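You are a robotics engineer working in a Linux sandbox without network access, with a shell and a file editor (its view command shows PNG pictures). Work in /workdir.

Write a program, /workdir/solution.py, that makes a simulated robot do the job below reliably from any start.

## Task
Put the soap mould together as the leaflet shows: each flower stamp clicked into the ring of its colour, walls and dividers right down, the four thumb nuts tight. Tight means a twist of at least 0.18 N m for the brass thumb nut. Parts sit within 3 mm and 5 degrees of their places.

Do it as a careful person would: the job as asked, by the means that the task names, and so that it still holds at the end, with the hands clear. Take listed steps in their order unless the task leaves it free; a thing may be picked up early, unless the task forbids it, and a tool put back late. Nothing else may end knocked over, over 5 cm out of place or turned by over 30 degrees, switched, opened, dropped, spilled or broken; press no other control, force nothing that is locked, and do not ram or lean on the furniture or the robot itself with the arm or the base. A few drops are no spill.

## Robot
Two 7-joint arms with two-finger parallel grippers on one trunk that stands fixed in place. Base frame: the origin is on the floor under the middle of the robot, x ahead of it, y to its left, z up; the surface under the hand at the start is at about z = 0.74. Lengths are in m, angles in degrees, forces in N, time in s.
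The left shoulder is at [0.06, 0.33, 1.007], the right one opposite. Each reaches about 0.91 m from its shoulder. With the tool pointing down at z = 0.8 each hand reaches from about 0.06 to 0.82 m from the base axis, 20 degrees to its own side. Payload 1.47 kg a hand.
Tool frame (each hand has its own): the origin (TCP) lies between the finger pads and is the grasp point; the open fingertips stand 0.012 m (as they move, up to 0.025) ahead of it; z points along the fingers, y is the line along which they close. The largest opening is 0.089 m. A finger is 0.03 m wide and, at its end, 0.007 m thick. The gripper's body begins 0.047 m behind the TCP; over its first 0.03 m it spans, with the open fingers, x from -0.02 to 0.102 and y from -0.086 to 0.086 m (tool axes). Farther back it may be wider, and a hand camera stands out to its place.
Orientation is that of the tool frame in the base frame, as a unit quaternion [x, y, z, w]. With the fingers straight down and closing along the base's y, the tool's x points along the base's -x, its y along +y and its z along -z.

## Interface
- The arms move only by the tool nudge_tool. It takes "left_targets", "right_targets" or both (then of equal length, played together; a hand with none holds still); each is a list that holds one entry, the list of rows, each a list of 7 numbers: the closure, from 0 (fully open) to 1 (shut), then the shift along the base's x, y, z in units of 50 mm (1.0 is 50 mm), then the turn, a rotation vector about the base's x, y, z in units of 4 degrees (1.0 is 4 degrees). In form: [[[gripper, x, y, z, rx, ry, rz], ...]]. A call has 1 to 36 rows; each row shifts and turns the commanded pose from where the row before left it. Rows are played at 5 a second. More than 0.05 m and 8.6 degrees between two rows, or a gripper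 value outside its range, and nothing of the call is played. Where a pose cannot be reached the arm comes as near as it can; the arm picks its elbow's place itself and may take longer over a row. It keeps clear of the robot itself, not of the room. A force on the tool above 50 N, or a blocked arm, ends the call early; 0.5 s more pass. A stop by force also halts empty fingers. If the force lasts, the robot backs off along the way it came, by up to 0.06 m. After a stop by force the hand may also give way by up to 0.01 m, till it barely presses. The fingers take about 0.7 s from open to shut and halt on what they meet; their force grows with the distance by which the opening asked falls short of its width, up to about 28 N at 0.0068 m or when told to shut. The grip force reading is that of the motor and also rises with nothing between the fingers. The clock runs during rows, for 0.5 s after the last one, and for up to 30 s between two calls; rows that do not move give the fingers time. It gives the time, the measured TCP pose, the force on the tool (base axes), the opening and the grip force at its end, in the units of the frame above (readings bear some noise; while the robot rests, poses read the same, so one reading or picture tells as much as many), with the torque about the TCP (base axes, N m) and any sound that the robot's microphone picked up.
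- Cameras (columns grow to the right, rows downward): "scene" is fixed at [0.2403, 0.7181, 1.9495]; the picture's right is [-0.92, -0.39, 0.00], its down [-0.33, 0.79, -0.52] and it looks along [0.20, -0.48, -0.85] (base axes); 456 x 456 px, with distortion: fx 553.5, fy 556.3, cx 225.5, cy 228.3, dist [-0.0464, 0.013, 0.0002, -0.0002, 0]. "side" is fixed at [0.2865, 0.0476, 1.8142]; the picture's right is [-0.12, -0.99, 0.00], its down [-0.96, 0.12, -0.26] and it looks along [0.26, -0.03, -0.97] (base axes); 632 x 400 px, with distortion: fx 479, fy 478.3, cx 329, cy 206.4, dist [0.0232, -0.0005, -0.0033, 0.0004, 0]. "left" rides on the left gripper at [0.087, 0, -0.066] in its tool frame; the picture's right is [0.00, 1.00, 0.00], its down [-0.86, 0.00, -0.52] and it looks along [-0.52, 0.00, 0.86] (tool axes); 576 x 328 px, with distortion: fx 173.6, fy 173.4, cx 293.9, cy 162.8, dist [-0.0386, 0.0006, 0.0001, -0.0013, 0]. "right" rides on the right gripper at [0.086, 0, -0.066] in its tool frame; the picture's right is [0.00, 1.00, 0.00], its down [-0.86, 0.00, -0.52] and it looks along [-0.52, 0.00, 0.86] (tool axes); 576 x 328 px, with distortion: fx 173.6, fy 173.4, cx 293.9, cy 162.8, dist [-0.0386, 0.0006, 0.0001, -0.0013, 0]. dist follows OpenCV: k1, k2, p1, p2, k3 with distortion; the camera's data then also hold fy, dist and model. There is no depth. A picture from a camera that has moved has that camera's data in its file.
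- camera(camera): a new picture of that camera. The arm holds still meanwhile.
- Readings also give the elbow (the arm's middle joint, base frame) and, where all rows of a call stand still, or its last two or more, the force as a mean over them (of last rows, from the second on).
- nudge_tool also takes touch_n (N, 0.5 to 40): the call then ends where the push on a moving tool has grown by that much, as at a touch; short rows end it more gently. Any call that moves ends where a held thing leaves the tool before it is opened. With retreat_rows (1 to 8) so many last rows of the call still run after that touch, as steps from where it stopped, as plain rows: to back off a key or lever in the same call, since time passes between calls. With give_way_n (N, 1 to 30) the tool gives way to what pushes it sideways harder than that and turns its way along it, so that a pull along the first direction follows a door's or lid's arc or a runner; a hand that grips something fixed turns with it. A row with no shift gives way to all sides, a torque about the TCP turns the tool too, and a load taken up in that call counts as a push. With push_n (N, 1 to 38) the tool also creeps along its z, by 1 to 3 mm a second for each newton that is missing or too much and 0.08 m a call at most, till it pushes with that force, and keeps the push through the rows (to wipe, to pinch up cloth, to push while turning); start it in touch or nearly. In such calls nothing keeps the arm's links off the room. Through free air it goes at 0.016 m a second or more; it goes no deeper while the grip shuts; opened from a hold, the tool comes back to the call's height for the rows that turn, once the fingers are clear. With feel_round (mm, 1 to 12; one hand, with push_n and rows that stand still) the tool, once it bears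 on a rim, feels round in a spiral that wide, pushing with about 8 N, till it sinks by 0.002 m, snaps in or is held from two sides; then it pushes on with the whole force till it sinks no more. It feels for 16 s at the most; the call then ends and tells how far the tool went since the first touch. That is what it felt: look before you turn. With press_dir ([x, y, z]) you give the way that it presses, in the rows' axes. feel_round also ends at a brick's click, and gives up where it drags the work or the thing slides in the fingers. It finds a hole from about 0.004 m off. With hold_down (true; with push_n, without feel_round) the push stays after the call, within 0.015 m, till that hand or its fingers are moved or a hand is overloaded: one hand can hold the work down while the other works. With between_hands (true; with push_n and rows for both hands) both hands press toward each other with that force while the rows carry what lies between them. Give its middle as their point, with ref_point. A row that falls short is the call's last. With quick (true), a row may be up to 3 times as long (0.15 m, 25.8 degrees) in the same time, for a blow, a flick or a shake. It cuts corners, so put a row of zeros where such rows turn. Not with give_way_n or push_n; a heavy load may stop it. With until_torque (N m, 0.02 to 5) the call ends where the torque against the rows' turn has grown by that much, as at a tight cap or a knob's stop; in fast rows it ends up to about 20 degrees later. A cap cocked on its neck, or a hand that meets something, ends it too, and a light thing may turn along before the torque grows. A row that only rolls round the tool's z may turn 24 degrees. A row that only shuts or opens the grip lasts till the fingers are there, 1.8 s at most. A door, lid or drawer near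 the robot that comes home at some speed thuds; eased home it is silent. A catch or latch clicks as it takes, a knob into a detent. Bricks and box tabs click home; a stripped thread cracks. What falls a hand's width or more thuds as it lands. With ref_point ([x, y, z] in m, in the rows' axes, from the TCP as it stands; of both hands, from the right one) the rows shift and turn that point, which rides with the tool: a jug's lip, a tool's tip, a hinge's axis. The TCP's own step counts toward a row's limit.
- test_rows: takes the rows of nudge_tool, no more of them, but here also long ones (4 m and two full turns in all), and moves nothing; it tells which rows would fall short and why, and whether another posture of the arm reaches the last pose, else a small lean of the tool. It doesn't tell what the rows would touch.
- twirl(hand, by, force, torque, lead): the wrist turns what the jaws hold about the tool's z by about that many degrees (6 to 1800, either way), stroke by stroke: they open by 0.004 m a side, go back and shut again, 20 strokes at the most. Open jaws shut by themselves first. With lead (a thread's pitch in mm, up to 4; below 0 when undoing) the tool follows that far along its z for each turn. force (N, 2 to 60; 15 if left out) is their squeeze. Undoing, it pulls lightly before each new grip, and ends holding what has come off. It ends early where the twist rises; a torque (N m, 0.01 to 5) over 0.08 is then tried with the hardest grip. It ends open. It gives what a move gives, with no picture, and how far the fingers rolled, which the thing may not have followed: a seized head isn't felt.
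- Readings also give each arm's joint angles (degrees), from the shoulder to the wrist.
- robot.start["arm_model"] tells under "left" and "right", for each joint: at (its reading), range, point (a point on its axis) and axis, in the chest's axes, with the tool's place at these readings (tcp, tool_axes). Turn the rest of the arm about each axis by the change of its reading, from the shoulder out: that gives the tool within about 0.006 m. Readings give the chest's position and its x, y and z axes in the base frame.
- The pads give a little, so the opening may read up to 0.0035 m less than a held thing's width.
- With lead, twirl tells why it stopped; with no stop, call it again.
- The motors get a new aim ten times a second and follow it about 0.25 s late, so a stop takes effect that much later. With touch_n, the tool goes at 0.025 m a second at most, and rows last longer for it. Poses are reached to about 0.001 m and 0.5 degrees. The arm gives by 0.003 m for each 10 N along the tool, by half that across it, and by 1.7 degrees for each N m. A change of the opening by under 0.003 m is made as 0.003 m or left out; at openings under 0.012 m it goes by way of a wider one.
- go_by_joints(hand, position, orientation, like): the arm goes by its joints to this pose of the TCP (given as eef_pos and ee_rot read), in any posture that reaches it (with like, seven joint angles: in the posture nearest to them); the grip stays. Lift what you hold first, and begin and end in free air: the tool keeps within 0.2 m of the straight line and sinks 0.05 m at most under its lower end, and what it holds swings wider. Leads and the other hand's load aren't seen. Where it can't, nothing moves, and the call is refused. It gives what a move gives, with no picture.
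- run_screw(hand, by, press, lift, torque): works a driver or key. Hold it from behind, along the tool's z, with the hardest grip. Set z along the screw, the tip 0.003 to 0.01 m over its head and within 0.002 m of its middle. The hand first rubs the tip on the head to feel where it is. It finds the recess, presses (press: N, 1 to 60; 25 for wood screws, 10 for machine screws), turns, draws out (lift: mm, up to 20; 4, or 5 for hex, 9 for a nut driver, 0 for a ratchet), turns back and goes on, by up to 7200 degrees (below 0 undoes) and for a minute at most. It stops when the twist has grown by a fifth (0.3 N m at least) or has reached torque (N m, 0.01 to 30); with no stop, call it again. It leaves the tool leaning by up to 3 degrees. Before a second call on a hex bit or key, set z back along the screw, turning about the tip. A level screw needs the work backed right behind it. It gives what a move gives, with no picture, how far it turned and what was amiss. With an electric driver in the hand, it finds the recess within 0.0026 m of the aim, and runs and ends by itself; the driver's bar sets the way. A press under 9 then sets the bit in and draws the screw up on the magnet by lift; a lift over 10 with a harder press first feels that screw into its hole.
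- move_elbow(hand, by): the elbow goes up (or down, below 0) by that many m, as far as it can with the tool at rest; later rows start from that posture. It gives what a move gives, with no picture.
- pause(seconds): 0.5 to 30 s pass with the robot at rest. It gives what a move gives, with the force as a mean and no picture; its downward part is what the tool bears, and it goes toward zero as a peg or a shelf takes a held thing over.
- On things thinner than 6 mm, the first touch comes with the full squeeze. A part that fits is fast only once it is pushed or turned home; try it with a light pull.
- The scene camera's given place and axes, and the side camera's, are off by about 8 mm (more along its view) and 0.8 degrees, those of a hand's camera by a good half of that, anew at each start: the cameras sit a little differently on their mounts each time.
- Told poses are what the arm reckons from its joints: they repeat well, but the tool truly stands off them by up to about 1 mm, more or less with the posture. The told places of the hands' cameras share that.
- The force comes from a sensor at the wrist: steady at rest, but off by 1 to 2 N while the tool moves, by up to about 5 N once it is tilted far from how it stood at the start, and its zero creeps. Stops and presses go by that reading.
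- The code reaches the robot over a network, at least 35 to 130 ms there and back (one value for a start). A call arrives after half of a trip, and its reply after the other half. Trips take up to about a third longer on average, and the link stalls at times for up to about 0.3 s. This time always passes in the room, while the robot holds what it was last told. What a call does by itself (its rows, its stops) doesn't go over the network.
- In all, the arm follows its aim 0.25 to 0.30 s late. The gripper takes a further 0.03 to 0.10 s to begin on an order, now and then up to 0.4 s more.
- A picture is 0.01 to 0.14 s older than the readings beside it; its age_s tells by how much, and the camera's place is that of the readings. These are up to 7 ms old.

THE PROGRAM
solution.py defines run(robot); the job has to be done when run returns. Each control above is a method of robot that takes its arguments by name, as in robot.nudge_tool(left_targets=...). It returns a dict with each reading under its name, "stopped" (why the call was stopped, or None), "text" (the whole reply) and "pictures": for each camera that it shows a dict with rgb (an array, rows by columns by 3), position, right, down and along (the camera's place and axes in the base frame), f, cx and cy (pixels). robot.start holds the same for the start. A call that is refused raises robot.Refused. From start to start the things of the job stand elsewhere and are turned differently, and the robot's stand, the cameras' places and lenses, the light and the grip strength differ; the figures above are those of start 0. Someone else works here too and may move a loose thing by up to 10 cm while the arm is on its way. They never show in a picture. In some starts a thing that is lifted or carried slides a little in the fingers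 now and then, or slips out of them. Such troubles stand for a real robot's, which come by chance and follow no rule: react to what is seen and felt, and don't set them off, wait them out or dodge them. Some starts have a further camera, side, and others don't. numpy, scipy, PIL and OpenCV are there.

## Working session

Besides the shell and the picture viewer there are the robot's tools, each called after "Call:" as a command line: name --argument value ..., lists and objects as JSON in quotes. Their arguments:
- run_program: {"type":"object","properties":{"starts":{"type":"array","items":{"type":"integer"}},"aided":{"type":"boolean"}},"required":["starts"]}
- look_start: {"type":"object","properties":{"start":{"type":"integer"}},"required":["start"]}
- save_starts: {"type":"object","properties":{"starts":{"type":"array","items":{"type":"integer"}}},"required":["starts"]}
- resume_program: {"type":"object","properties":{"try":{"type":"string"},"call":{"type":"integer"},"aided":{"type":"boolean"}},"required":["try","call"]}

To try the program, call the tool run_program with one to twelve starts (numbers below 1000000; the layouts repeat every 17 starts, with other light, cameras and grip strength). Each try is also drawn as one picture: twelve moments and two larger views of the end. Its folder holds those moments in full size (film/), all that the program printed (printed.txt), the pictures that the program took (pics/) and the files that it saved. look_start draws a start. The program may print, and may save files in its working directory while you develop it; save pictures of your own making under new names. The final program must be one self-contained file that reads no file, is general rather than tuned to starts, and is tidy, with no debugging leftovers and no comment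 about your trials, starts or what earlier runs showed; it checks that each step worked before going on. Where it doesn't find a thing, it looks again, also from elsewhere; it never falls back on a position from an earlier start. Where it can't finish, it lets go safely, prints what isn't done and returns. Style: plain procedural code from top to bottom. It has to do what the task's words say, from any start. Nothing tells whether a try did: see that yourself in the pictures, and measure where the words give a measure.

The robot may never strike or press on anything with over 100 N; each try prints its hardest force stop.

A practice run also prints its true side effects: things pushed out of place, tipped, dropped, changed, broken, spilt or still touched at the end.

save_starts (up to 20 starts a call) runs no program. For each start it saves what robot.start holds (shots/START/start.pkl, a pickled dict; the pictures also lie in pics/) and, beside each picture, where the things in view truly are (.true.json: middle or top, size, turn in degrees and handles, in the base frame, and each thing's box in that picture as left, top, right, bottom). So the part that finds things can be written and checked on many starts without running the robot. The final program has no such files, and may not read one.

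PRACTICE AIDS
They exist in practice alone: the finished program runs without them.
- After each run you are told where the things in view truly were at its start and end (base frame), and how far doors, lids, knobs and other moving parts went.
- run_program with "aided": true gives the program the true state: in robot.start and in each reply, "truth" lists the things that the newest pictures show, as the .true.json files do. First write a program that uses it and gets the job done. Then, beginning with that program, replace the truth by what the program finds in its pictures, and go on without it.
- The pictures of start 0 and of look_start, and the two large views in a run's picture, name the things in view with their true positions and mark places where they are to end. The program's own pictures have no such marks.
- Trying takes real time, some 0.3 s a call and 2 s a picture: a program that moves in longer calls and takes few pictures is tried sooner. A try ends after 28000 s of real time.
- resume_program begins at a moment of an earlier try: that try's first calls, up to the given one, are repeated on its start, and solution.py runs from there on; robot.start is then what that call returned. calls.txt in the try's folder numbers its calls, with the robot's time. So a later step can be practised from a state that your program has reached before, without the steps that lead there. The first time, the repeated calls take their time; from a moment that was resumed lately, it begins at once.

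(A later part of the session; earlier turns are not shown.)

```bash
cd /workdir; ls -la src src_base dev; wc -l src/*.py; cat src/00_head.py src/10_shapes.py
```

```text
dev:
total 816
drwxr-xr-x  2 agent agent   4096 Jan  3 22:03 .
drwxr-xr-x 10 agent agent   4096 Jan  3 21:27 ..
-rwxr-xr-x  1 agent agent     90 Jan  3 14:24 build.sh
-rw-r--r--  1 agent agent    953 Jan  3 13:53 cam.py
-rw-r--r--  1 agent agent   2059 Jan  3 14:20 colstat.py
-rw-r--r--  1 agent agent   8861 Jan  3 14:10 core.py
-rw-r--r--  1 agent agent    779 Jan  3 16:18 crop.py
-rw-r--r--  1 agent agent  16491 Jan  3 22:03 e1.py
-rw-r--r--  1 agent agent    823 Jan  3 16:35 ed.py
-rw-r--r--  1 agent agent    544 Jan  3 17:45 gather.py
-rw-r--r--  1 agent agent   4600 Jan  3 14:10 geom.py
-rw-r--r--  1 agent agent   4538 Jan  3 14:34 h2.py
-rw-r--r--  1 agent agent   3220 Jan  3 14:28 h_dev.py
-rw-r--r--  1 agent agent    816 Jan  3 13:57 kin.py
-rw-r--r--  1 agent agent   3330 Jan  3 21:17 lib.py
-rw-r--r--  1 agent agent   4038 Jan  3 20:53 log.py
-rw-r--r--  1 agent agent    898 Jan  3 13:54 mont.py
-rw-r--r--  1 agent agent    713 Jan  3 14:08 ortho.py
-rw-r--r--  1 agent agent    477 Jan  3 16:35 resume.py
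-rw-r--r--  1 agent agent    562 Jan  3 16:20 stat1.py
-rw-r--r--  1 agent agent    913 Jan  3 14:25 t1.py
-rw-r--r--  1 agent agent   1982 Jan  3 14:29 t2.py
-rw-r--r--  1 agent agent   1434 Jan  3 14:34 t3.py
-rw-r--r--  1 agent agent   2800 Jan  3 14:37 t4.py
-rw-r--r--  1 agent agent   1409 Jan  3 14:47 t5.py
-rw-r--r--  1 agent agent   1697 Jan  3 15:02 t6.py
-rw-r--r--  1 agent agent   1182 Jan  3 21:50 t7.py
-rw-r--r--  1 agent agent    664 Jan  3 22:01 t8.py
-rw-r--r--  1 agent agent   1136 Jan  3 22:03 t9.py
-rw-r--r--  1 agent agent    864 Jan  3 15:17 t_f2.py
-rw-r--r--  1 agent agent    767 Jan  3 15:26 t_f3.py
-rw-r--r--  1 agent agent   1287 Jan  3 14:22 t_find.py
-rw-r--r--  1 agent agent    965 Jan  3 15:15 t_lay.py
-rw-r--r--  1 agent agent    495 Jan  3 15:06 t_maps.py
-rw-r--r--  1 agent agent    244 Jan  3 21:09 t_model.py
-rw-r--r--  1 agent agent   1273 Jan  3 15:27 t_plan.py
-rw-r--r--  1 agent agent   1859 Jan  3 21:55 t_seek.py
-rw-r--r--  1 agent agent   1636 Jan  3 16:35 t_sim.py
-rw-r--r--  1 agent agent    671 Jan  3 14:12 t_survey.py
-rw-r--r--  1 agent agent    198 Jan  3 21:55 t_tiles.py
-rw-r--r--  1 agent agent 622777 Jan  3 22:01 v.png
-rw-r--r--  1 agent agent    624 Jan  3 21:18 x_common.py
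-rw-r--r--  1 agent agent   2443 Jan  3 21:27 x_drop.py
-rw-r--r--  1 agent agent   1056 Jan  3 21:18 x_joints.py

src:
total 104
drwxr-xr-x  2 agent agent  4096 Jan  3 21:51 .
drwxr-xr-x 10 agent agent  4096 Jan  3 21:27 ..
-rw-r--r--  1 agent agent  4692 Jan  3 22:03 00_head.py
-rw-r--r--  1 agent agent  8319 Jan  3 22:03 10_shapes.py
-rw-r--r--  1 agent agent  9567 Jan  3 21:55 20_edges.py
-rw-r--r--  1 agent agent  9403 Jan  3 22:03 30_find.py
-rw-r--r--  1 agent agent  6618 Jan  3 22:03 32_seek.py
-rw-r--r--  1 agent agent 12785 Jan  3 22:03 35_plan.py
-rw-r--r--  1 agent agent  6241 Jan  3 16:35 40_motion.py
-rw-r--r--  1 agent agent 16419 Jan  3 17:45 50_job.py

src_base:
total 88
drwxr-xr-x  2 agent agent  4096 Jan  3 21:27 .
drwxr-xr-x 10 agent agent  4096 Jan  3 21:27 ..
-rw-r--r--  1 agent agent  4385 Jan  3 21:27 00_head.py
-rw-r--r--  1 agent agent  6563 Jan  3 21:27 10_shapes.py
-rw-r--r--  1 agent agent  9223 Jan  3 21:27 20_edges.py
-rw-r--r--  1 agent agent  9632 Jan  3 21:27 30_find.py
-rw-r--r--  1 agent agent  8451 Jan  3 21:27 35_plan.py
-rw-r--r--  1 agent agent  6241 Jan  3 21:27 40_motion.py
-rw-r--r--  1 agent agent 16419 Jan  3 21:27 50_job.py
  120 src/00_head.py
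  183 src/10_shapes.py
  175 src/20_edges.py
  176 src/30_find.py
  122 src/32_seek.py
  235 src/35_plan.py
  154 src/40_motion.py
  391 src/50_job.py
 1556 total
"""Assembles the soap mould: stamps, side walls, end walls, dividers, clamp bars, thumb nuts.

Things are found by their colour in the hands' pictures and then measured by fitting their edges.
Poses are 4 x 4 matrices in the base frame; lengths are in m and angles in degrees.
"""
from itertools import product

import cv2
import numpy as np
from numpy.linalg import inv, norm
from scipy.ndimage import map_coordinates
from scipy.optimize import linear_sum_assignment
from scipy.spatial import cKDTree
from scipy.spatial.transform import Rotation

TABLE = 0.74
SHOULDER = {"left": np.array([0.06, 0.33, 1.007]), "right": np.array([0.06, -0.33, 1.007])}
SIDE = {"left": 1, "right": -1}
OTHER = {"left": "right", "right": "left"}
WIDEST = 0.089
REACH, EASY_REACH = 0.645, 0.64  # from the shoulder to the wrist's middle: at the most, and for work
CLEAR_Z = 0.845  # above this, nothing on the table is in the way
TURN_X = 0.58  # up to here the hands can turn without nearing the leaflet
HOVER = 0.05  # from this far above a part the hand looks at it before going down
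TABLE_VIEWS = [(0.54, 0.42, 1.02, 270), (0.56, 0.13, 1.02, 270), (0.6, 0.12, 1.0, 180), (0.66, 0.38, 1.0, 180),
               (0.5, 0.36, 1.0, 150)]
BOARD_VIEWS = [(0.9, 90), (0.93, 20), (0.93, 170), (0.9, 250)]

# The kit: heights, and places in the frame of the board's top.
BOARD, WALL, BAR, STAMP, NUT, COLLAR, STUD, RACK = 0.02, 0.045, 0.012, 0.0112, 0.016, 0.006, 0.066, 0.008
STUD_X, STUD_Y = 0.108, 0.0875
STUDS = [(x, y) for x in (-STUD_X, STUD_X) for y in (-STUD_Y, STUD_Y)]
RINGS = [(x, y) for x in (-0.055, 0, 0.055) for y in (-0.04, 0.04)]

# Colours as red and blue against green (logarithms), less the table's.
TINTS = {"table": (0, 0), "white": (0.15, 0.07), "yellow": (0.3, -0.4), "brown": (0.41, -0.13), "pale": (0.26, -0.1),
         "blue": (-0.08, 0.27), "orange": (0.48, -0.5), "purple": (0.41, 0.52), "green": (-0.24, -0.29)}
CELL, VOXEL, MAP_CORNER = 0.002, 0.004, (0.15, -0.8)

# For each kind: its length and width on the table's map, the heights at which its colour shows,
# where the tool takes it (off its middle, above its foot), and from how far above its place it is guided.
KINDS = {kind: dict(zip(("length", "width", "heights", "grip", "entry"), row)) for kind, row in {
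    "board": (0.26, 0.21, [0.76], (0, 0.075), 0),
    "stamp": (0.034, 0.034, [0.743, 0.75], (0, 0.0265), 0.008),
    "side wall": (0.244, 0.016, [0.747, 0.783], (0, 0.047), STUD),
    "end wall": (0.166, 0.012, [0.745, 0.783], (0, 0.047), WALL),
    "long divider": (0.171, 0.005, [0.762, 0.79], (0, 0.05), WALL),
    "cross divider": (0.166, 0.005, [0.762, 0.79], (-0.027, 0.05), WALL),
    "bar": (0.205, 0.04, [0.75], (0, 0.026), STUD - WALL),
    "nut": (0.025, 0.025, [0.746, 0.754], (0, 0.029), STUD - WALL - BAR)}.items()}
ROUND, ONE_WAY, DIVIDERS = ("stamp", "nut"), ("side wall", "end wall", "bar"), ("long divider", "cross divider")
KIT = [("side wall", "white", 2), ("end wall", "blue", 2), ("bar", "pale", 2), ("cross divider", "yellow", 3),
       ("stamp", "orange", 2), ("stamp", "purple", 2), ("stamp", "green", 2), ("nut", "yellow orange", 4)]
STEPS = ("stamp", "side wall", "end wall", "long divider", "cross divider", "bar", "nut")

state = {}


class Trouble(Exception):
    """A step did not work."""


# ---------------------------------------------------------------- poses

def pose(x=0.0, y=0.0, z=0.0, yaw=0.0):
    c, s = np.cos(np.radians(yaw)), np.sin(np.radians(yaw))
    return np.array([[c, -s, 0, x], [s, c, 0, y], [0, 0, 1, z], [0, 0, 0, 1.0]])


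def twist(v):
    """The pose of a shift and a rotation vector (radians)."""
    T = np.eye(4)
    T[:3, :3] = Rotation.from_rotvec(v[3:]).as_matrix()
    T[:3, 3] = v[:3]
    return T


def untwist(T):
    return np.r_[T[:3, 3], Rotation.from_matrix(T[:3, :3]).as_rotvec()]


def apply(T, points):
    return np.asarray(points) @ T[:3, :3].T + T[:3, 3]


def wrap(angle):
    return (angle + 180) % 360 - 180


def yaw_of(T):
    return np.degrees(np.arctan2(-T[0, 1], T[1, 1]))


def rolled(angle):
    return twist([0, 0, 0, np.radians(angle), 0, 0])


def attitude(T):
    """A part's heading, pitch and roll."""
    return Rotation.from_matrix(T[:3, :3]).as_euler("ZYX", degrees=True)


def about(point, T):
    """The motion T, made about this point."""
    return pose(*point) @ T @ inv(pose(*point))


def raised(T, by):
    return pose(z=by) @ T


def at_height(T, z):
    return raised(T, z - T[2, 3])


def tool_pose(x, y, z, yaw, lean=0.0):
    """The tool pointing down with its camera looking along yaw; lean tips the fingers that way."""
    return pose(x, y, z, yaw) @ twist([0, 0, 0, 0, np.pi - np.radians(lean), 0])


# ---------------------------------------------------------------- the shapes of the parts
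# An edge point is a row: place (3), direction (3), look (0 a step, 1 a dark line, -1 a bright one), the edge's number.

def line(a, b, bright=False):
    a, b = np.array(a, float), np.array(b, float)
    length = norm(b - a)
    count = int(np.clip(length / 0.0033, 2, 60))
    margin = min(0.0015 / length, 0.35)
    along = np.linspace(margin, 1 - margin, count)[:, None]
    return np.c_[a + (b - a) * along, np.tile((b - a) / length, (count, 1)), np.zeros(count) - bright]


def circle(x, y, z, radius, count, printed=False):
    t = np.arange(count) * 2 * np.pi / count
    return np.c_[x + radius * np.cos(t), y + radius * np.sin(t), z + 0 * t,
                 -np.sin(t), np.cos(t), 0 * t, printed + 0 * t]


def prism(corners, low, high, upright=False):
    place = (lambda p, h: (p[0], h, p[1])) if upright else (lambda p, h: (p[0], p[1], h))
    return [line(place(p, g), place(q, h)) for a, b in zip(corners, corners[1:] + corners[:1])
            for p, g, q, h in ((a, low, b, low), (a, high, b, high), (a, low, a, high))]


def notched(length, width, cuts):
    """A rectangle (half sizes) with cuts (place, half width, depth) in its upper side: corners, solid tiles."""
    corners = [(-length, -width), (length, -width), (length, width)]
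    for x, w, d in cuts[::-1]:
        corners += [(x + w, width), (x + w, width - d), (x - w, width - d), (x - w, width)]
    ends = [-length] + [v for x, w, d in cuts for v in (x - w, x + w)] + [length]
    tiles = [(a, -width, b, width) for a, b in zip(ends[::2], ends[1::2])]
    return corners + [(-length, width)], tiles + [(-length, -width, length, width - d) for _, _, d in cuts[:1]]


def shape(edges, boxes=(), posts=()):
    """Edges to look for; boxes (two corners) and posts (x, y, radius, foot, top) that hide what is behind."""
    return {"edges": np.vstack([np.c_[e, np.full(len(e), i)] for i, e in enumerate(edges)]),
            "boxes": np.reshape(boxes, (-1, 6)), "posts": np.reshape(posts, (-1, 5))}


def wall_shape(length, width, cuts, holes=()):
    corners, tiles = notched(length, width, cuts)
    return shape(prism(corners, 0, WALL) + [circle(x, 0, WALL, 0.0045, 16) for x in holes],
                 [(a, b, 0, c, d, WALL) for a, b, c, d in tiles])


def divider_shape(length, notches, up):
    corners, tiles = notched(length, WALL / 2, [(x, 0.002, 0.023) for x in notches])
    return shape(prism([(x, WALL / 2 + up * z) for x, z in corners], -0.0015, 0.0015, upright=True)
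                 + [line((-length, 0, WALL), (length, 0, WALL), bright=True)],
                 [(a, -0.0015, WALL / 2 + min(up * b, up * d), c, 0.0015, WALL / 2 + max(up * b, up * d))
                  for a, b, c, d in tiles])


def bar_shape():
    half = [(0.1025, -0.017), (0.1025, 0.017), (0.076, 0.017), (0.076, 0.027)]
    return shape(prism(half + [(-x, y) for x, y in half[::-1]], 0, BAR)
                 + [circle(x, 0, BAR, 0.0045, 16) for x in (-STUD_Y, STUD_Y)],
                 [(-0.1025, -0.017, 0, 0.1025, 0.017, BAR), (-0.076, 0, 0, 0.076, 0.027, BAR)])


def board_shape():
    sheet = notched(0.081, 0.079, [])[0]
    return shape(prism(notched(0.1297, 0.1047, [])[0], -0.02, -0.001)
                 + [line((*a, 0), (*b, 0)) for a, b in zip(sheet, sheet[1:] + sheet[:1])]
                 + [circle(x, y, 0, 0.0189, 32, printed=True) for x, y in RINGS],
                 [(-0.1297, -0.1047, -0.02, 0.1297, 0.1047, -0.001)]
                 + [(x - 0.003, y - 0.003, 0, x + 0.003, y + 0.003, 0.006) for x, y in RINGS],
                 [(x, y, 0.004, 0, STUD) for x, y in STUDS])


def make_shapes():
    return {
        "board": board_shape(),
        "side wall": wall_shape(0.122, 0.009, [(-0.087, 0.0065, 0.005), (-0.0275, 0.002, 0.005),
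                                               (0.0275, 0.002, 0.005), (0.087, 0.0065, 0.005)], (-STUD_X, STUD_X)),
        "end wall": wall_shape(0.083, 0.006, [(0, 0.002, 0.005)]),
        "long divider": divider_shape(0.0855, (-0.0275, 0.0275), 1),
        "cross divider": divider_shape(0.083, (0,), -1),
        "bar": bar_shape(),
        "stamp": shape([circle(0, 0, z, 0.017, 40) for z in (0, STAMP)] + [circle(0, 0, 0, 0.005, 16)],
                       posts=[(0, 0, 0.017, 0, STAMP)]),
        "nut": shape([circle(0, 0, z, 0.0125, 32) for z in (COLLAR, NUT)] + [circle(0, 0, 0, 0.009, 24)]
                     + [circle(0, 0, z, 0.0042, 16) for z in (0, NUT)],
                     posts=[(0, 0, 0.0125, COLLAR, NUT), (0, 0, 0.009, 0, COLLAR)]),
        "rack": shape([line((0, 0, 0), (0.01, 0, 0))], [(-0.069, -0.075, 0, 0.069, 0.075, RACK)]
                      + [(x - 0.008, y - 0.012, 0, x + 0.008, y + 0.012, 0.017)
                         for x in (-0.055, 0.055) for y in (-0.058, 0, 0.058)]),
    }


def extent(body):
    """The two corners of the box round the body, in its own frame."""
    points = state["shapes"][body["kind"]]["edges"][:, :3]
    return np.array([points.min(0), points.max(0)])


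def middle(body):
    return extent(body).mean(0)


def centre(body):
    return apply(body["pose"], middle(body))


def quarters(part):
    """By how many quarter turns the part is rolled over."""
    return round(attitude(part["pose"])[2] / 90) % 4


def size_of(part, roll):
    """The part's length, width and height when it is rolled over by this angle."""
    return np.abs(rolled(roll)[:3, :3]) @ np.ptp(extent(part), axis=0)


def resting(part, x, y, z, heading, roll):
    """The part's pose when it rests on a top at height z, with its middle over x, y."""
    return pose(x, y, z + size_of(part, roll)[2] / 2, heading) @ rolled(roll) @ pose(*-middle(part))


def outline(body):
    return apply(body["pose"], state["shapes"][body["kind"]]["edges"][::3, :3])


def gap(points, bodies):
    """The least distance from the points to the bodies."""
    least = 1.0
    for body in bodies:
        form, p = state["shapes"][body["kind"]], apply(inv(body["pose"]), points)
        outside = np.maximum(np.maximum(form["boxes"][:, None, :3] - p, p - form["boxes"][:, None, 3:]), 0)
        least = min(least, norm(outside, axis=2).min(initial=1))
        for x, y, radius, foot, top in form["posts"]:
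            outside = np.maximum([np.hypot(p[:, 0] - x, p[:, 1] - y) - radius, np.maximum(foot - p[:, 2], p[:, 2] - top)], 0)
            least = min(least, norm(outside, axis=0).min())
    return least


def others(body, near=None, within=0.3):
    """The other bodies round this one, or round the pose near."""
    near = body["pose"] if near is None else near
    return [b for b in state["bodies"] if b is not body and norm((b["pose"] - near)[:2, 3]) < within]


def loose():
    """The parts that are still to be fitted."""
    return [b for b in state["bodies"] if b["kind"] not in ("board", "rack") and "place" not in b]


def mould():
    """The board and the parts that are fitted to it."""
    return [state["board"]] + [b for b in state["bodies"] if "place" in b]


def set_mould(T):
    motion = T @ inv(state["board"]["pose"])
    for body in mould():
        body["pose"] = motion @ body["pose"]


def fingertip(opening):
    """How far ahead of the tool's origin the fingers end."""
    return np.interp(opening, [0, 0.018, 0.034, 0.045, 0.06, 0.089], [0.025, 0.0255, 0.025, 0.0237, 0.021, 0.0125])


def finger_points(opening):
    """Points on the two fingers, in the tool's frame."""
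    side, up, out, x = (v.ravel() for v in np.meshgrid((-1, 1), (0, 0.005, 0.01, 0.016, 0.023, 0.03, 0.045), (0, 1),
                                                       np.linspace(-0.015, 0.015, 6), indexing="ij"))
    return np.c_[x, side * (opening / 2 + out * (0.007 + 0.3 * up)), fingertip(opening) - up]


def hand_points():
    """Points on the gripper's body, its camera and the wrist, in the tool's frame."""
    body = [(x, y, -0.047) for x in (-0.02, 0, 0.02) for y in np.linspace(-0.086, 0.086, 11)]
    camera = [(x, y, -0.047) for x in (0.05, 0.075, 0.102) for y in (-0.015, 0, 0.015)]
    wrist = [(x, y, z) for x in (-0.04, 0.04) for y in (-0.04, -0.02, 0, 0.02, 0.04) for z in np.linspace(-0.08, -0.26, 7)]
    return np.array(body + camera + wrist)


def gripper_points(opening):
    return np.vstack([finger_points(opening), hand_points()])
```

```bash
cd /workdir; cat src/20_edges.py
```

```text
# ---------------------------------------------------------------- measuring by edges

def make_shot(hand, picture):
    """A hand's picture with its camera's data, and which pixels its own gripper leaves clear."""
    told = np.eye(4)
    told[:3, :3] = Rotation.from_matrix(np.array([picture[k] for k in ("right", "down", "along")]).T).as_matrix()
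    told[:3, 3] = picture["position"]
    shot = {"hand": hand, "image": np.asarray(picture["rgb"], np.float32), "told": told, "dist": picture["dist"],
            "f": np.array([picture["f"], picture["fy"]]), "c": np.array([picture["cx"], picture["cy"]])}
    opening, covered = read(hand, "opening"), np.zeros(shot["image"].shape[:2], np.uint8)
    covered[int(project(shot, apply(tool(hand), [(0.027, 0, -0.047)]))[0, 1]):] = 1
    for side, finger in zip((-1, 1), np.split(finger_points(opening), 2)):
        root = [(0, side * 0.095, -0.045), (-0.015, side * min(opening / 2, 0.035), -0.047)]
        for piece in (finger, np.vstack([finger[finger[:, 2] < fingertip(opening) - 0.028] * (0.6, 1, 1), root])):
            cv2.fillConvexPoly(covered, cv2.convexHull(np.int32(project(shot, apply(tool(hand), piece)) + 0.5)), 1)
    shot["clear"] = cv2.dilate(covered, np.ones((7, 7), np.uint8)) == 0
    return shot


def eye(shot):
    return shot["told"] @ state["mount"][shot["hand"]]


def pixels(shot, points):
    """Where points, given in the camera's frame, lie in the picture."""
    x, y = (points[:, :2] / np.maximum(points[:, 2:], 1e-4)).T
    k1, k2, p1, p2, k3 = shot["dist"]
    r = np.minimum(x * x + y * y, 6)
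    gain = 1 + r * (k1 + r * (k2 + r * k3))
    return np.c_[x * gain + 2 * p1 * x * y + p2 * (r + 2 * x * x),
                 y * gain + 2 * p2 * x * y + p1 * (r + 2 * y * y)] * shot["f"] + shot["c"]


def project(shot, points):
    return pixels(shot, apply(inv(eye(shot)), points))


def hidden(points, origin, bodies):
    """Which of the points the bodies hide from origin."""
    out = np.zeros(len(points), bool)
    for body in bodies:
        form, back = state["shapes"][body["kind"]], inv(body["pose"])
        a = apply(back, origin)
        d = apply(back, points) - a
        d[np.abs(d) < 1e-9] = 1e-9
        t0, t1 = (form["boxes"][:, None, :3] + 1e-4 - a) / d, (form["boxes"][:, None, 3:] - 1e-4 - a) / d
        low, high = np.minimum(t0, t1).max(2), np.maximum(t0, t1).min(2)
        out |= ((low < high) & (low < 1) & (high > 0)).any(0)
        for x, y, radius, foot, top in form["posts"]:
            e = a[:2] - (x, y)
            square, dot = (d[:, :2] ** 2).sum(1), d[:, :2] @ e
            root = np.sqrt(np.maximum(dot ** 2 - square * (e @ e - (radius - 1e-4) ** 2), 0))
            t0, t1 = (foot + 1e-4 - a[2]) / d[:, 2], (top - 1e-4 - a[2]) / d[:, 2]
            low = np.maximum((-dot - root) / square, np.minimum(t0, t1))
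            high = np.minimum((-dot + root) / square, np.maximum(t0, t1))
            out |= (low < high) & (low < 1) & (high > 0)
    return out


def in_picture(shot, uv):
    inside = (uv > 3).all(1) & (uv < np.array(shot["clear"].shape[::-1]) - 4).all(1)
    inside[inside] = shot["clear"][tuple(np.rint(uv[inside]).astype(int).T[::-1])]
    return inside


def visible_edges(shot, body):
    """The body's edge points that show and have no edge close beside them, with their pixels and normals."""
    form, camera = state["shapes"][body["kind"]], eye(shot)
    origin = apply(inv(body["pose"]), camera[:3, 3])
    edges = [form["edges"]]
    for x, y, radius, foot, top in form["posts"]:
        toward = np.arctan2(origin[1] - y, origin[0] - x)
        spread = np.arccos(radius / max(radius, np.hypot(origin[0] - x, origin[1] - y)))
        for angle in (toward - spread, toward + spread):
            flank = (x + radius * np.cos(angle), y + radius * np.sin(angle))
            rim = line((*flank, foot), (*flank, top))
            edges.append(np.c_[rim, np.full(len(rim), -len(edges))])
    edges = np.vstack(edges)
    T = inv(camera) @ body["pose"]
    points = apply(T, edges[:, :3])
    uv = pixels(shot, points)
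    along = pixels(shot, points + 1e-4 * edges[:, 3:6] @ T[:3, :3].T) - uv
    length = norm(along, axis=1) + 1e-9
    normal = np.c_[-along[:, 1], along[:, 0]] / length[:, None]
    far_enough = points[:, 2] > np.where(edges[:, 6] < 0, 0.16, 0.02)  # from nearer, a bright line has two edges
    i = np.flatnonzero(in_picture(shot, uv) & far_enough & (length * points[:, 2] > 2e-5 * shot["f"][0]))
    i = i[~hidden(apply(body["pose"], edges[i, :3]), camera[:3, 3], others(body, within=0.25) + [body])]
    if len(i) > 1:
        a, b = i[cKDTree(uv[i]).query_pairs(7, output_type="ndarray").T]
        apart = np.abs(((uv[b] - uv[a]) * normal[a]).sum(1))
        rivals = (edges[a, 7] != edges[b, 7]) & (edges[a, 6] >= 0) & (edges[b, 6] >= 0)
        close = rivals & (np.abs((normal[a] * normal[b]).sum(1)) > 0.9) & (0.3 < apart) & (apart < (1.8 if body["kind"] == "nut" else 3))
        i = np.setdiff1d(i, np.r_[a[close], b[close]])
    return edges[i], uv[i], normal[i]


def seek_edges(shot, edges, uv, normal, reach):
    """How far along its normal the picture's edge lies from each point (px), and how strong it is."""
    steps = np.arange(-reach - 2.5, reach + 2.6, 0.5)
    profile = 0
    for aside in (-0.8, 0, 0.8):
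        q = ((uv + aside * normal[:, ::-1] * (1, -1))[:, None] + steps[:, None] * normal[:, None]).astype(np.float32)
        profile = profile + cv2.remap(shot["image"], q[..., 0], q[..., 1], cv2.INTER_CUBIC,
                                      borderMode=cv2.BORDER_REPLICATE) / 3
    top = profile.max((1, 2), keepdims=True) + 1
    p = (np.maximum(profile, 0) / top) ** 2.1 * top / 1.45  # blur is symmetric only in linear light
    step = norm(p[:, 6:-2] + p[:, 5:-3] - p[:, 3:-5] - p[:, 2:-6], axis=2) / 3
    stripe = np.maximum(edges[:, 6:7] * (p[:, 8:] + p[:, :-8] - p[:, 3:-5] - p[:, 5:-3]).sum(2), 0) / 5
    strength, steps = np.where(edges[:, 6:7] != 0, stripe, step), steps[5:-5]
    middle = strength[:, 1:-1]
    score = middle * ((middle >= strength[:, :-2]) & (middle > strength[:, 2:])) * np.exp(-(steps / reach) ** 2)
    rows, best = np.arange(len(uv)), score.argmax(1)
    a, b, c = (strength[rows, best + k] for k in range(3))
    return steps[best] + 0.25 * (a - c) / np.minimum(a - 2 * b + c, -1e-6), np.where(score[rows, best] > 0, b, 0)


def agreement(shots, body):
    """The share of the body's visible edge points that the pictures confirm, and the number of these points."""
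    good = total = 0
    for shot in shots:
        edges, uv, normal = visible_edges(shot, body)
        if len(uv):
            offset, strength = seek_edges(shot, edges, uv, normal, 2)
            good, total = good + ((np.abs(offset) < 0.8) & (strength > 5)).sum(), total + len(uv)
    return good / max(total, 1), total


def fit(shots, groups, reaches, mounts=()):
    """Moves the groups till their edges match the pictures.

    A group is (bodies that move as one, a frame, how far off they may be: mm and degrees about that frame's axes).
    The cameras' mounts of the hands in mounts are fitted along with them.
    """
    frames = [frame for _, frame, _ in groups]
    spread = np.ravel([s for _, _, s in groups] + [(5, 5, 5, 0.6, 0.6, 0.6)] * len(mounts))
    spread = spread * np.tile([1e-3] * 3 + [np.pi / 180] * 3, len(spread) // 6)
    moved = np.zeros(len(spread))
    for reach in reaches:
        found = []
        for shot in shots:
            for g, (bodies, _, _) in enumerate(groups):
                for body in bodies:
                    edges, uv, normal = visible_edges(shot, body)
                    if len(uv):
                        offset, strength = seek_edges(shot, edges, uv, normal, reach)
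                        k = strength > 5
                        found.append((shot, g, apply(inv(frames[g]) @ body["pose"], edges[k, :3]),
                                      (uv + normal * offset[:, None])[k], normal[k],
                                      np.hypot(0.15, 3 / strength[k]) * max(1, reach / 2)))
        for _ in range(4):
            matrix, pull = np.diag(spread ** -2), -moved / spread ** 2
            for shot, g, local, seen, normal, sigma in found:
                T = inv(eye(shot)) @ frames[g]
                points = apply(T, local)
                uv = pixels(shot, points)
                error = ((seen - uv) * normal).sum(1)
                slope = np.stack([((pixels(shot, points + d) - uv) * normal).sum(1) / 1e-5 for d in np.eye(3) * 1e-5], 1)
                J, columns = np.c_[slope @ T[:3, :3], np.cross(local, slope @ T[:3, :3])], 6 * g + np.arange(6)
                if shot["hand"] in mounts:
                    J = np.c_[J, -slope, -np.cross(points, slope)]
                    columns = np.r_[columns, 6 * (len(groups) + mounts.index(shot["hand"])) + np.arange(6)]
                weight = 1 / (3 * sigma ** 2 + 1.33 * error ** 2)
                matrix[np.ix_(columns, columns)] += J.T @ (J * weight[:, None])
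                pull[columns] += J.T @ (weight * error)
            change = np.linalg.solve(matrix, pull)
            moved += change
            for g, (bodies, _, _) in enumerate(groups):
                motion = frames[g] @ twist(change[6 * g:6 * g + 6]) @ inv(frames[g])
                frames[g] = motion @ frames[g]
                for body in bodies:
                    body["pose"] = motion @ body["pose"]
            for m, hand in enumerate(mounts, len(groups)):
                state["mount"][hand] = state["mount"][hand] @ twist(change[6 * m:6 * m + 6])
```

```bash
cd /workdir; cat src/30_find.py src/32_seek.py
```

```text
# ---------------------------------------------------------------- finding things by colour

def tint(rgb):
    """Red and blue against green, in logarithms."""
    level = np.log(rgb + 4)
    return level[..., ::2] - level[..., 1:2]


def learn_table_tint(hand, shots):
    """The table's colour is what this camera's colours are judged against."""
    x, y = np.mgrid[0.4:0.8:0.005, -0.5:0.5:0.005].reshape(2, -1)
    samples = []
    for shot in shots:
        uv = project(shot, np.c_[x, y, TABLE + 0 * x])
        column, row = np.rint(uv[in_picture(shot, uv)]).astype(int).T
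        samples.append(tint(shot["image"][row, column]))
    samples = np.vstack(samples)
    counts, reds, blues = np.histogram2d(*samples.T, bins=60, range=[(-0.6, 0.6)] * 2)
    i, j = np.unravel_index(cv2.GaussianBlur(counts, (0, 0), 1).argmax(), counts.shape)
    state["table tint"][hand] = np.median(samples[norm(samples - (reds[i] + 0.01, blues[j] + 0.01), axis=1) < 0.06], 0)


def colour_map(shot, colour):
    if "colours" not in shot:
        tints = tint(cv2.GaussianBlur(shot["image"], (0, 0), 0.6)) - state["table tint"][shot["hand"]]
        distance = np.stack([norm(tints - centre, axis=2) for centre in TINTS.values()])
        shot["colours"] = np.where(distance.min(0) < 0.25, distance.argmin(0), -1)
    return np.isin(shot["colours"], [list(TINTS).index(name) for name in colour.split()]).astype(np.float32)


def footprints(shots, colour, heights):
    """A map of the table: how surely something of that colour stands at each cell and spans these heights."""
    x, y = np.meshgrid(MAP_CORNER[0] + 5 * CELL * (np.arange(90) + 0.4), MAP_CORNER[1] + 5 * CELL * (np.arange(160) + 0.4))
    total, weights = 0, 1e-3
    for shot in shots:
        inside = weight = 1
        for z in heights:
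            points = apply(inv(eye(shot)), np.c_[x.ravel(), y.ravel(), np.full(x.size, z)])
            uv, distance = (cv2.resize(v.reshape(*x.shape, -1).astype(np.float32), None, fx=5, fy=5)
                            for v in (pixels(shot, points), norm(points, axis=1)))
            inside = inside * cv2.remap(colour_map(shot, colour), uv, None, cv2.INTER_LINEAR)
            weight = weight * cv2.remap(shot["clear"].astype(np.float32), uv, None, cv2.INTER_LINEAR)
        weight = weight * (0.3 / np.maximum(distance, 0.2)) ** 4
        total, weights = total + weight * inside, weights + weight
    return np.float32(total / (weights + 0.02))


def candidates(shots, kind, colour, count):
    """The best places for a thing of this kind, as (score, x, y, yaw)."""
    length, width = KINDS[kind]["length"], KINDS[kind]["width"]
    evidence = footprints(shots, colour, KINDS[kind]["heights"])
    size = int(np.hypot(length, width) / 2 / CELL) + 8
    x, y = np.meshgrid(*[np.arange(-size, size + 1) * CELL] * 2)
    best, best_yaw = np.full(evidence.shape, -1.0), np.zeros(evidence.shape)
    for yaw in range(0, 180, 3) if length > width else [0]:
        u, v = np.abs(apply(pose(yaw=-yaw), np.dstack([x, y, 0 * x])).transpose(2, 0, 1)[:2])
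        outside = np.maximum(u - length / 2, v - width / 2) if length > width else np.hypot(u, v) - length / 2
        if kind == "board":
            outside = np.maximum(outside, 0.08 - np.maximum(u, v))
        inner, band = outside < 0, (0.004 < outside) & (outside < 0.012)
        score = cv2.filter2D(evidence, -1, np.float32(inner / inner.sum() - band / band.sum()))
        best_yaw[score > best] = yaw
        best = np.maximum(best, score)
    found = []
    cells = np.dstack(np.meshgrid(np.arange(best.shape[1]), np.arange(best.shape[0]), [0]))
    cells = cells * CELL + (*MAP_CORNER, 0)
    best[np.min([norm((cells - shoulder)[..., :2], axis=2) for shoulder in SHOULDER.values()], 0) > 0.88] = -1
    while len(found) < count and best.max() > 0.2:
        k = np.unravel_index(best.argmax(), best.shape)
        found.append((best[k], *cells[k][:2], best_yaw[k]))
        u, v, _ = np.abs(apply(inv(pose(*cells[k], best_yaw[k])), cells)).transpose(2, 0, 1)
        best[(u < length * 0.7) & (v < width / 2 + 0.016)] = -1
    return found


def measure(shots, part, reaches=(5, 3, 2)):
    """Fits a loose part as it lies, an upright one either way round; tells how well the pictures agree."""
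    upright, results = quarters(part) == 0, []
    spread = (5, 5, 0.3, 0.01, 0.01, 0.01 if upright and part["kind"] in ROUND else 3)
    turns = (0, 180) if upright and part["kind"] in ONE_WAY else (0,)
    for start in [part["pose"] @ about(middle(part), pose(yaw=turn)) for turn in turns]:
        part["pose"] = start
        fit(shots, [([part], pose(*start[:3, 3]), spread)], reaches)
        results.append((*agreement(shots, part), part["pose"]))
    share, count, part["pose"] = max(results, key=lambda result: result[0])
    return share if count >= 20 else 0


def nearest(shots, T, count=4):
    """The pictures that show the place T best."""
    shots = [s for s in shots if in_picture(s, project(s, T[None, :3, 3]))[0]]
    return sorted(shots, key=lambda s: norm((s["told"] - T)[:3, 3]))[:count]


def find(shots, kind, colour, count):
    """Adds up to count upright parts of this kind and colour to the bodies: the likeliest by colour and by edges."""
    found, z = [], TABLE + RACK * (kind in DIVIDERS)
    for score, x, y, yaw in candidates(shots, kind, colour, count + 8):
        part = {"kind": kind, "colour": colour}
        part["pose"] = resting(part, x, y, z, yaw, 0)
        if gap([(x, y, z + 0.005)], state["bodies"]) > 0.004:
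            found.append((score + measure(nearest(shots, part["pose"]), part), part))
    state["bodies"] += [part for merit, part in sorted(found, key=lambda pair: -pair[0])[:count] if merit > 1]


def notches_show(shots, divider):
    """How clearly the divider's upper edge is broken where the long one has its notches."""
    x = np.r_[-0.045:-0.0095:0.001, 0.01:0.0455:0.001]
    top, found = apply(divider["pose"], np.c_[x, 0 * x, WALL + 0 * x]), [0]
    for shot in nearest(shots, divider["pose"]):
        uv = project(shot, top)
        if in_picture(shot, uv).all():
            colours = cv2.remap(shot["image"], np.float32(uv.reshape(2, -1, 2)), None, cv2.INTER_LINEAR)
            odd = norm(colours - np.median(colours, 1, keepdims=True), axis=2)
            found.append(odd[:, 13:23].max(1).min())
    return np.mean(found)


def sort_dividers(shots):
    """Names the long one among the dividers, and puts the rack under them if all three are there."""
    dividers = [part for part in loose() if part["kind"] in DIVIDERS]
    notches = [notches_show(shots, part) for part in dividers]
    if len(dividers) == 3 or max(notches, default=0) > 15:
        dividers[int(np.argmax(notches))]["kind"] = "long divider"
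    if len(dividers) == 3:
        x, y = np.mean([part["pose"][:2, 3] for part in dividers], 0)
        state["bodies"].append({"kind": "rack", "pose": pose(x, y, TABLE, yaw_of(dividers[0]["pose"]))})


def calibrate(hand, shots):
    """Finds how this hand's camera sits on its mount, from its pictures of the board."""
    results = []
    for shift in np.vstack([np.zeros(3), np.eye(3), -np.eye(3)]) * 0.008:
        state["mount"][hand], board = pose(*shift), dict(state["board"])
        fit(shots, [([board], board["pose"], (10, 10, 0.01, 0.01, 0.01, 3))], (10, 10, 7, 5, 3, 2, 2), [hand])
        results.append((agreement(shots, board)[0], state["mount"][hand], board["pose"]))
        if results[-1][0] > 0.8:
            break
    share, state["mount"][hand], state["board"]["pose"] = max(results, key=lambda result: result[0])
    return share


def ring_colours(shots):
    """The colour of each of the board's rings, from how its line differs from the sheet beside it."""
    differences = []
    for x, y in RINGS:
        samples = []
        for shot in shots:
            points = [apply(state["board"]["pose"], circle(x, y, 0, r, 48)[:, :3]) for r in (0.0189, 0.0235)]
            on, beside = (project(shot, p) for p in points)
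            good = in_picture(shot, on) & in_picture(shot, beside) & ~hidden(points[0], eye(shot)[:3, 3], state["bodies"])
            on, beside = (tint(shot["image"][tuple(np.rint(uv[good]).astype(int).T[::-1])]) for uv in (on, beside))
            samples.append(on - beside)
        differences.append(np.median(np.vstack(samples), 0))
    names = [colour for kind, colour, count in KIT if kind == "stamp" for _ in range(count)]
    directions = np.array([TINTS[name] for name in names]) - TINTS["white"]
    likeness = np.array(differences) @ (directions.T / norm(directions, axis=1))
    return [names[i] for i in linear_sum_assignment(likeness, maximize=True)[1]]


def on_table(points):
    column, row = np.rint((points[:, :2] - MAP_CORNER) / CELL).astype(int).T
    rows, columns = state["table"].shape
    return state["table"][np.clip(row, 0, rows - 1), np.clip(column, 0, columns - 1)].all()


def map_table(shots):
    """Notes where the table is bare or bears one of the kit's parts."""
    table = (footprints(shots, "table", [TABLE]) > 0.4).astype(np.uint8)
    for body in state["bodies"]:
        if body["kind"] not in DIVIDERS + ("rack",):
            cells = np.rint((outline(body)[:, :2] - MAP_CORNER) / CELL).astype(np.int32)
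            cv2.fillConvexPoly(table, cv2.convexHull(cells), 1)
    state["table"] = cv2.morphologyEx(table, cv2.MORPH_CLOSE, np.ones((25, 25), np.uint8)) > 0



# ---------------------------------------------------------------- finding a part that may lie anyhow

def colour_volume(shots, colour, cells):
    """For each cell of a block of space, how surely something of that colour fills it that is not known yet."""
    points = cells.reshape(-1, 3)
    seen, coloured = np.zeros((2, len(shots), len(points)), bool)
    for k, shot in enumerate(shots):
        uv = project(shot, points)
        seen[k] = in_picture(shot, uv)
        coloured[k, seen[k]] = colour_map(shot, colour)[tuple(np.rint(uv[seen[k]]).astype(int).T[::-1])]
    i = np.flatnonzero(coloured.sum(0) >= np.maximum(2, 0.3 * seen.sum(0)))
    alike = [b for b in state["bodies"] if set(b.get("colour", "").split()) & set(colour.split())]
    votes, voters = 0, 0.7
    for k, shot in enumerate(shots):
        origin = eye(shot)[:3, 3]
        explained = coloured[k, i] & hidden(origin + 2 * (points[i] - origin), origin, alike)
        counted = seen[k, i] & ~explained & ~hidden(points[i], origin, state["bodies"])
        votes, voters = votes + (counted & coloured[k, i]), voters + counted
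    volume = np.zeros(len(points))
    volume[i] = (votes / voters) ** 2 * (points[i, 2] > TABLE)
    return volume.reshape(cells.shape[:3])


def likely_poses(part, volume, corner):
    """Distinct poses in which the part fills the volume: random ones, bettered step by step."""
    random, long = state["random"], part["kind"] not in ROUND
    edges = state["shapes"][part["kind"]]["edges"][:, :3] - middle(part)
    inner = 0.92 * random.choice(edges, 70)
    probes, weights = np.vstack([inner, inner + 0.011 * inner / np.abs(inner).max(0)]), np.repeat([1, -0.8], 70)
    cells = random.choice(volume.size, 20000 if long else 1500, p=volume.ravel() ** 4 / (volume ** 4).sum())
    places = corner + VOXEL * np.transpose(np.unravel_index(cells, volume.shape))
    tries = np.c_[places, random.uniform(-1, 1, places.shape) * (np.pi, 0.4 * long, np.pi)]
    scores = np.zeros(len(tries))
    for i, step in enumerate(np.geomspace(0.008, 0.001, 120)):
        change = random.normal(0, step, tries.shape) * (random.random(tries.shape) < 0.6)
        new = tries + change * (1, 1, 1, 10 * long, 10 * long, 60 * long)
        cloud = Rotation.from_euler("ZYX", new[:, 3:]).as_matrix() @ probes.T + (new[:, :3] - corner)[:, :, None]
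        score = map_coordinates(volume, cloud.transpose(1, 0, 2) / VOXEL, order=1) @ weights
        tries[score > scores], scores = new[score > scores], np.maximum(score, scores)
        best = np.argsort(-scores)[:1500 if i < 20 else 300]
        tries, scores = tries[best], scores[best]
    found, clouds = [], []
    for guess in tries:
        T = twist(np.r_[guess[:3], Rotation.from_euler("ZYX", guess[3:]).as_rotvec()])
        if all(cloud.query(apply(T, edges))[0].mean() > (0.005 if long else 0.0028) for cloud in clouds):
            found.append(T @ pose(*-middle(part)))
            clouds.append(cKDTree(apply(T, edges)))
    return found[:10 if long else 50]


def support(shots, body):
    """Like the share that agreement gives, but the more points are confirmed, the better."""
    share, count = agreement(shots, body)
    return share * count / (count + 50)


def best_fit(shots, part, starts, spread, reaches, favour=0.0):
    """Fits the part from each of these poses and leaves it in the best; tells how well the pictures support that.

    The first of them is kept unless another is better by favour.
    """
    results = []
    for start in starts:
        part["pose"] = start
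        fit(shots, [([part], start @ pose(*middle(part)), spread)], reaches)
        results.append((support(shots, part) - favour * bool(results), part["pose"]))
    best, part["pose"] = max(results, key=lambda result: result[0])
    return best


def wrong_face(shots, stamp):
    """Whether the dark hole in the stamp's underside shows on the other face than its pose says."""
    vote = 0
    for shot in nearest(shots, stamp["pose"], 6):
        origin = apply(inv(stamp["pose"]), eye(shot)[:3, 3])
        rings = [apply(stamp["pose"], circle(0, 0, STAMP * (origin[2] > 0), r, 12)[:, :3]) for r in (0.002, 0.009)]
        inner, outer = (cv2.remap(shot["image"], np.float32([project(shot, ring)]), None, cv2.INTER_LINEAR).mean() + 1
                        for ring in rings)
        if not hidden(rings[0], eye(shot)[:3, 3], others(stamp)).any():
            vote += (origin[2] / norm(origin)) ** 3 * np.clip(0.73 - inner / outer, -0.1, 0.1)
    return vote > 0


def straighten(part, before):
    """Of the poses that look alike, takes the likeliest after the pose before; levels a part that lies nearly level."""
    T = part["pose"]
    if part["kind"] in ONE_WAY and (T[2, 2] if abs(T[2, 2]) > 0.7 else T[:3, 0] @ before[:3, 0]) < 0:
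        T = T @ about(middle(part), np.diag([-1, 1, -1, 1]))
    if part["kind"] in ROUND:
        T = T @ pose(yaw=np.degrees(np.arctan2(-T[2, 0], T[2, 1])))
    heading, pitch, roll = attitude(T)
    level = 90 * round(roll / 90)
    if abs(pitch) < 0.8 and abs(roll - level) < 4:
        x, y, z = apply(T, middle(part)) - (0, 0, size_of(part, level)[2] / 2)
        z = next((top for top in (TABLE, TABLE + RACK, TABLE + BOARD) if -0.0025 < z - top < 0.0012), z)
        T = resting(part, x, y, z, heading, level)
    part["pose"] = T


def seek(shots, part, around):
    """Looks for the part near the point around, in any attitude; tells whether it is there."""
    before, corner = part["pose"], np.array([around[0] - 0.22, around[1] - 0.22, TABLE - 0.003])
    cells = corner + VOXEL * np.moveaxis(np.indices((110, 110, 28)), 0, 3)
    volume = colour_volume(shots, part["colour"], cells)
    spread = (5, 5, 5, 20, 20, 0.01) if part["kind"] in ROUND else (5, 5, 5, 15, 4, 4)
    flips = [about(middle(part), np.diag([x, y, x * y, 1])) for x in (1, -1) for y in (1, -1)]
    for _ in range(4):
        if volume.max() < 0.3:
            break
        best_fit(shots, part, likely_poses(part, volume, corner), spread, (6, 4, 3, 2))
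        merit = best_fit(shots, part, [part["pose"] @ flip for flip in flips], spread, (3, 2, 2))
        if merit > 0.53 and all(norm(centre(part) - centre(b)) > 0.004 for b in others(part) if b["kind"] == part["kind"]):
            if part["kind"] == "stamp" and wrong_face(shots, part):
                best_fit(shots, part, [part["pose"] @ flips[1]], spread, (2, 2))
            straighten(part, before)
            return True
        volume[(np.abs(apply(inv(part["pose"]), cells) - middle(part)) < size_of(part, 0) / 2 + 0.02).all(3)] = 0
    part["pose"] = before
    return False
```

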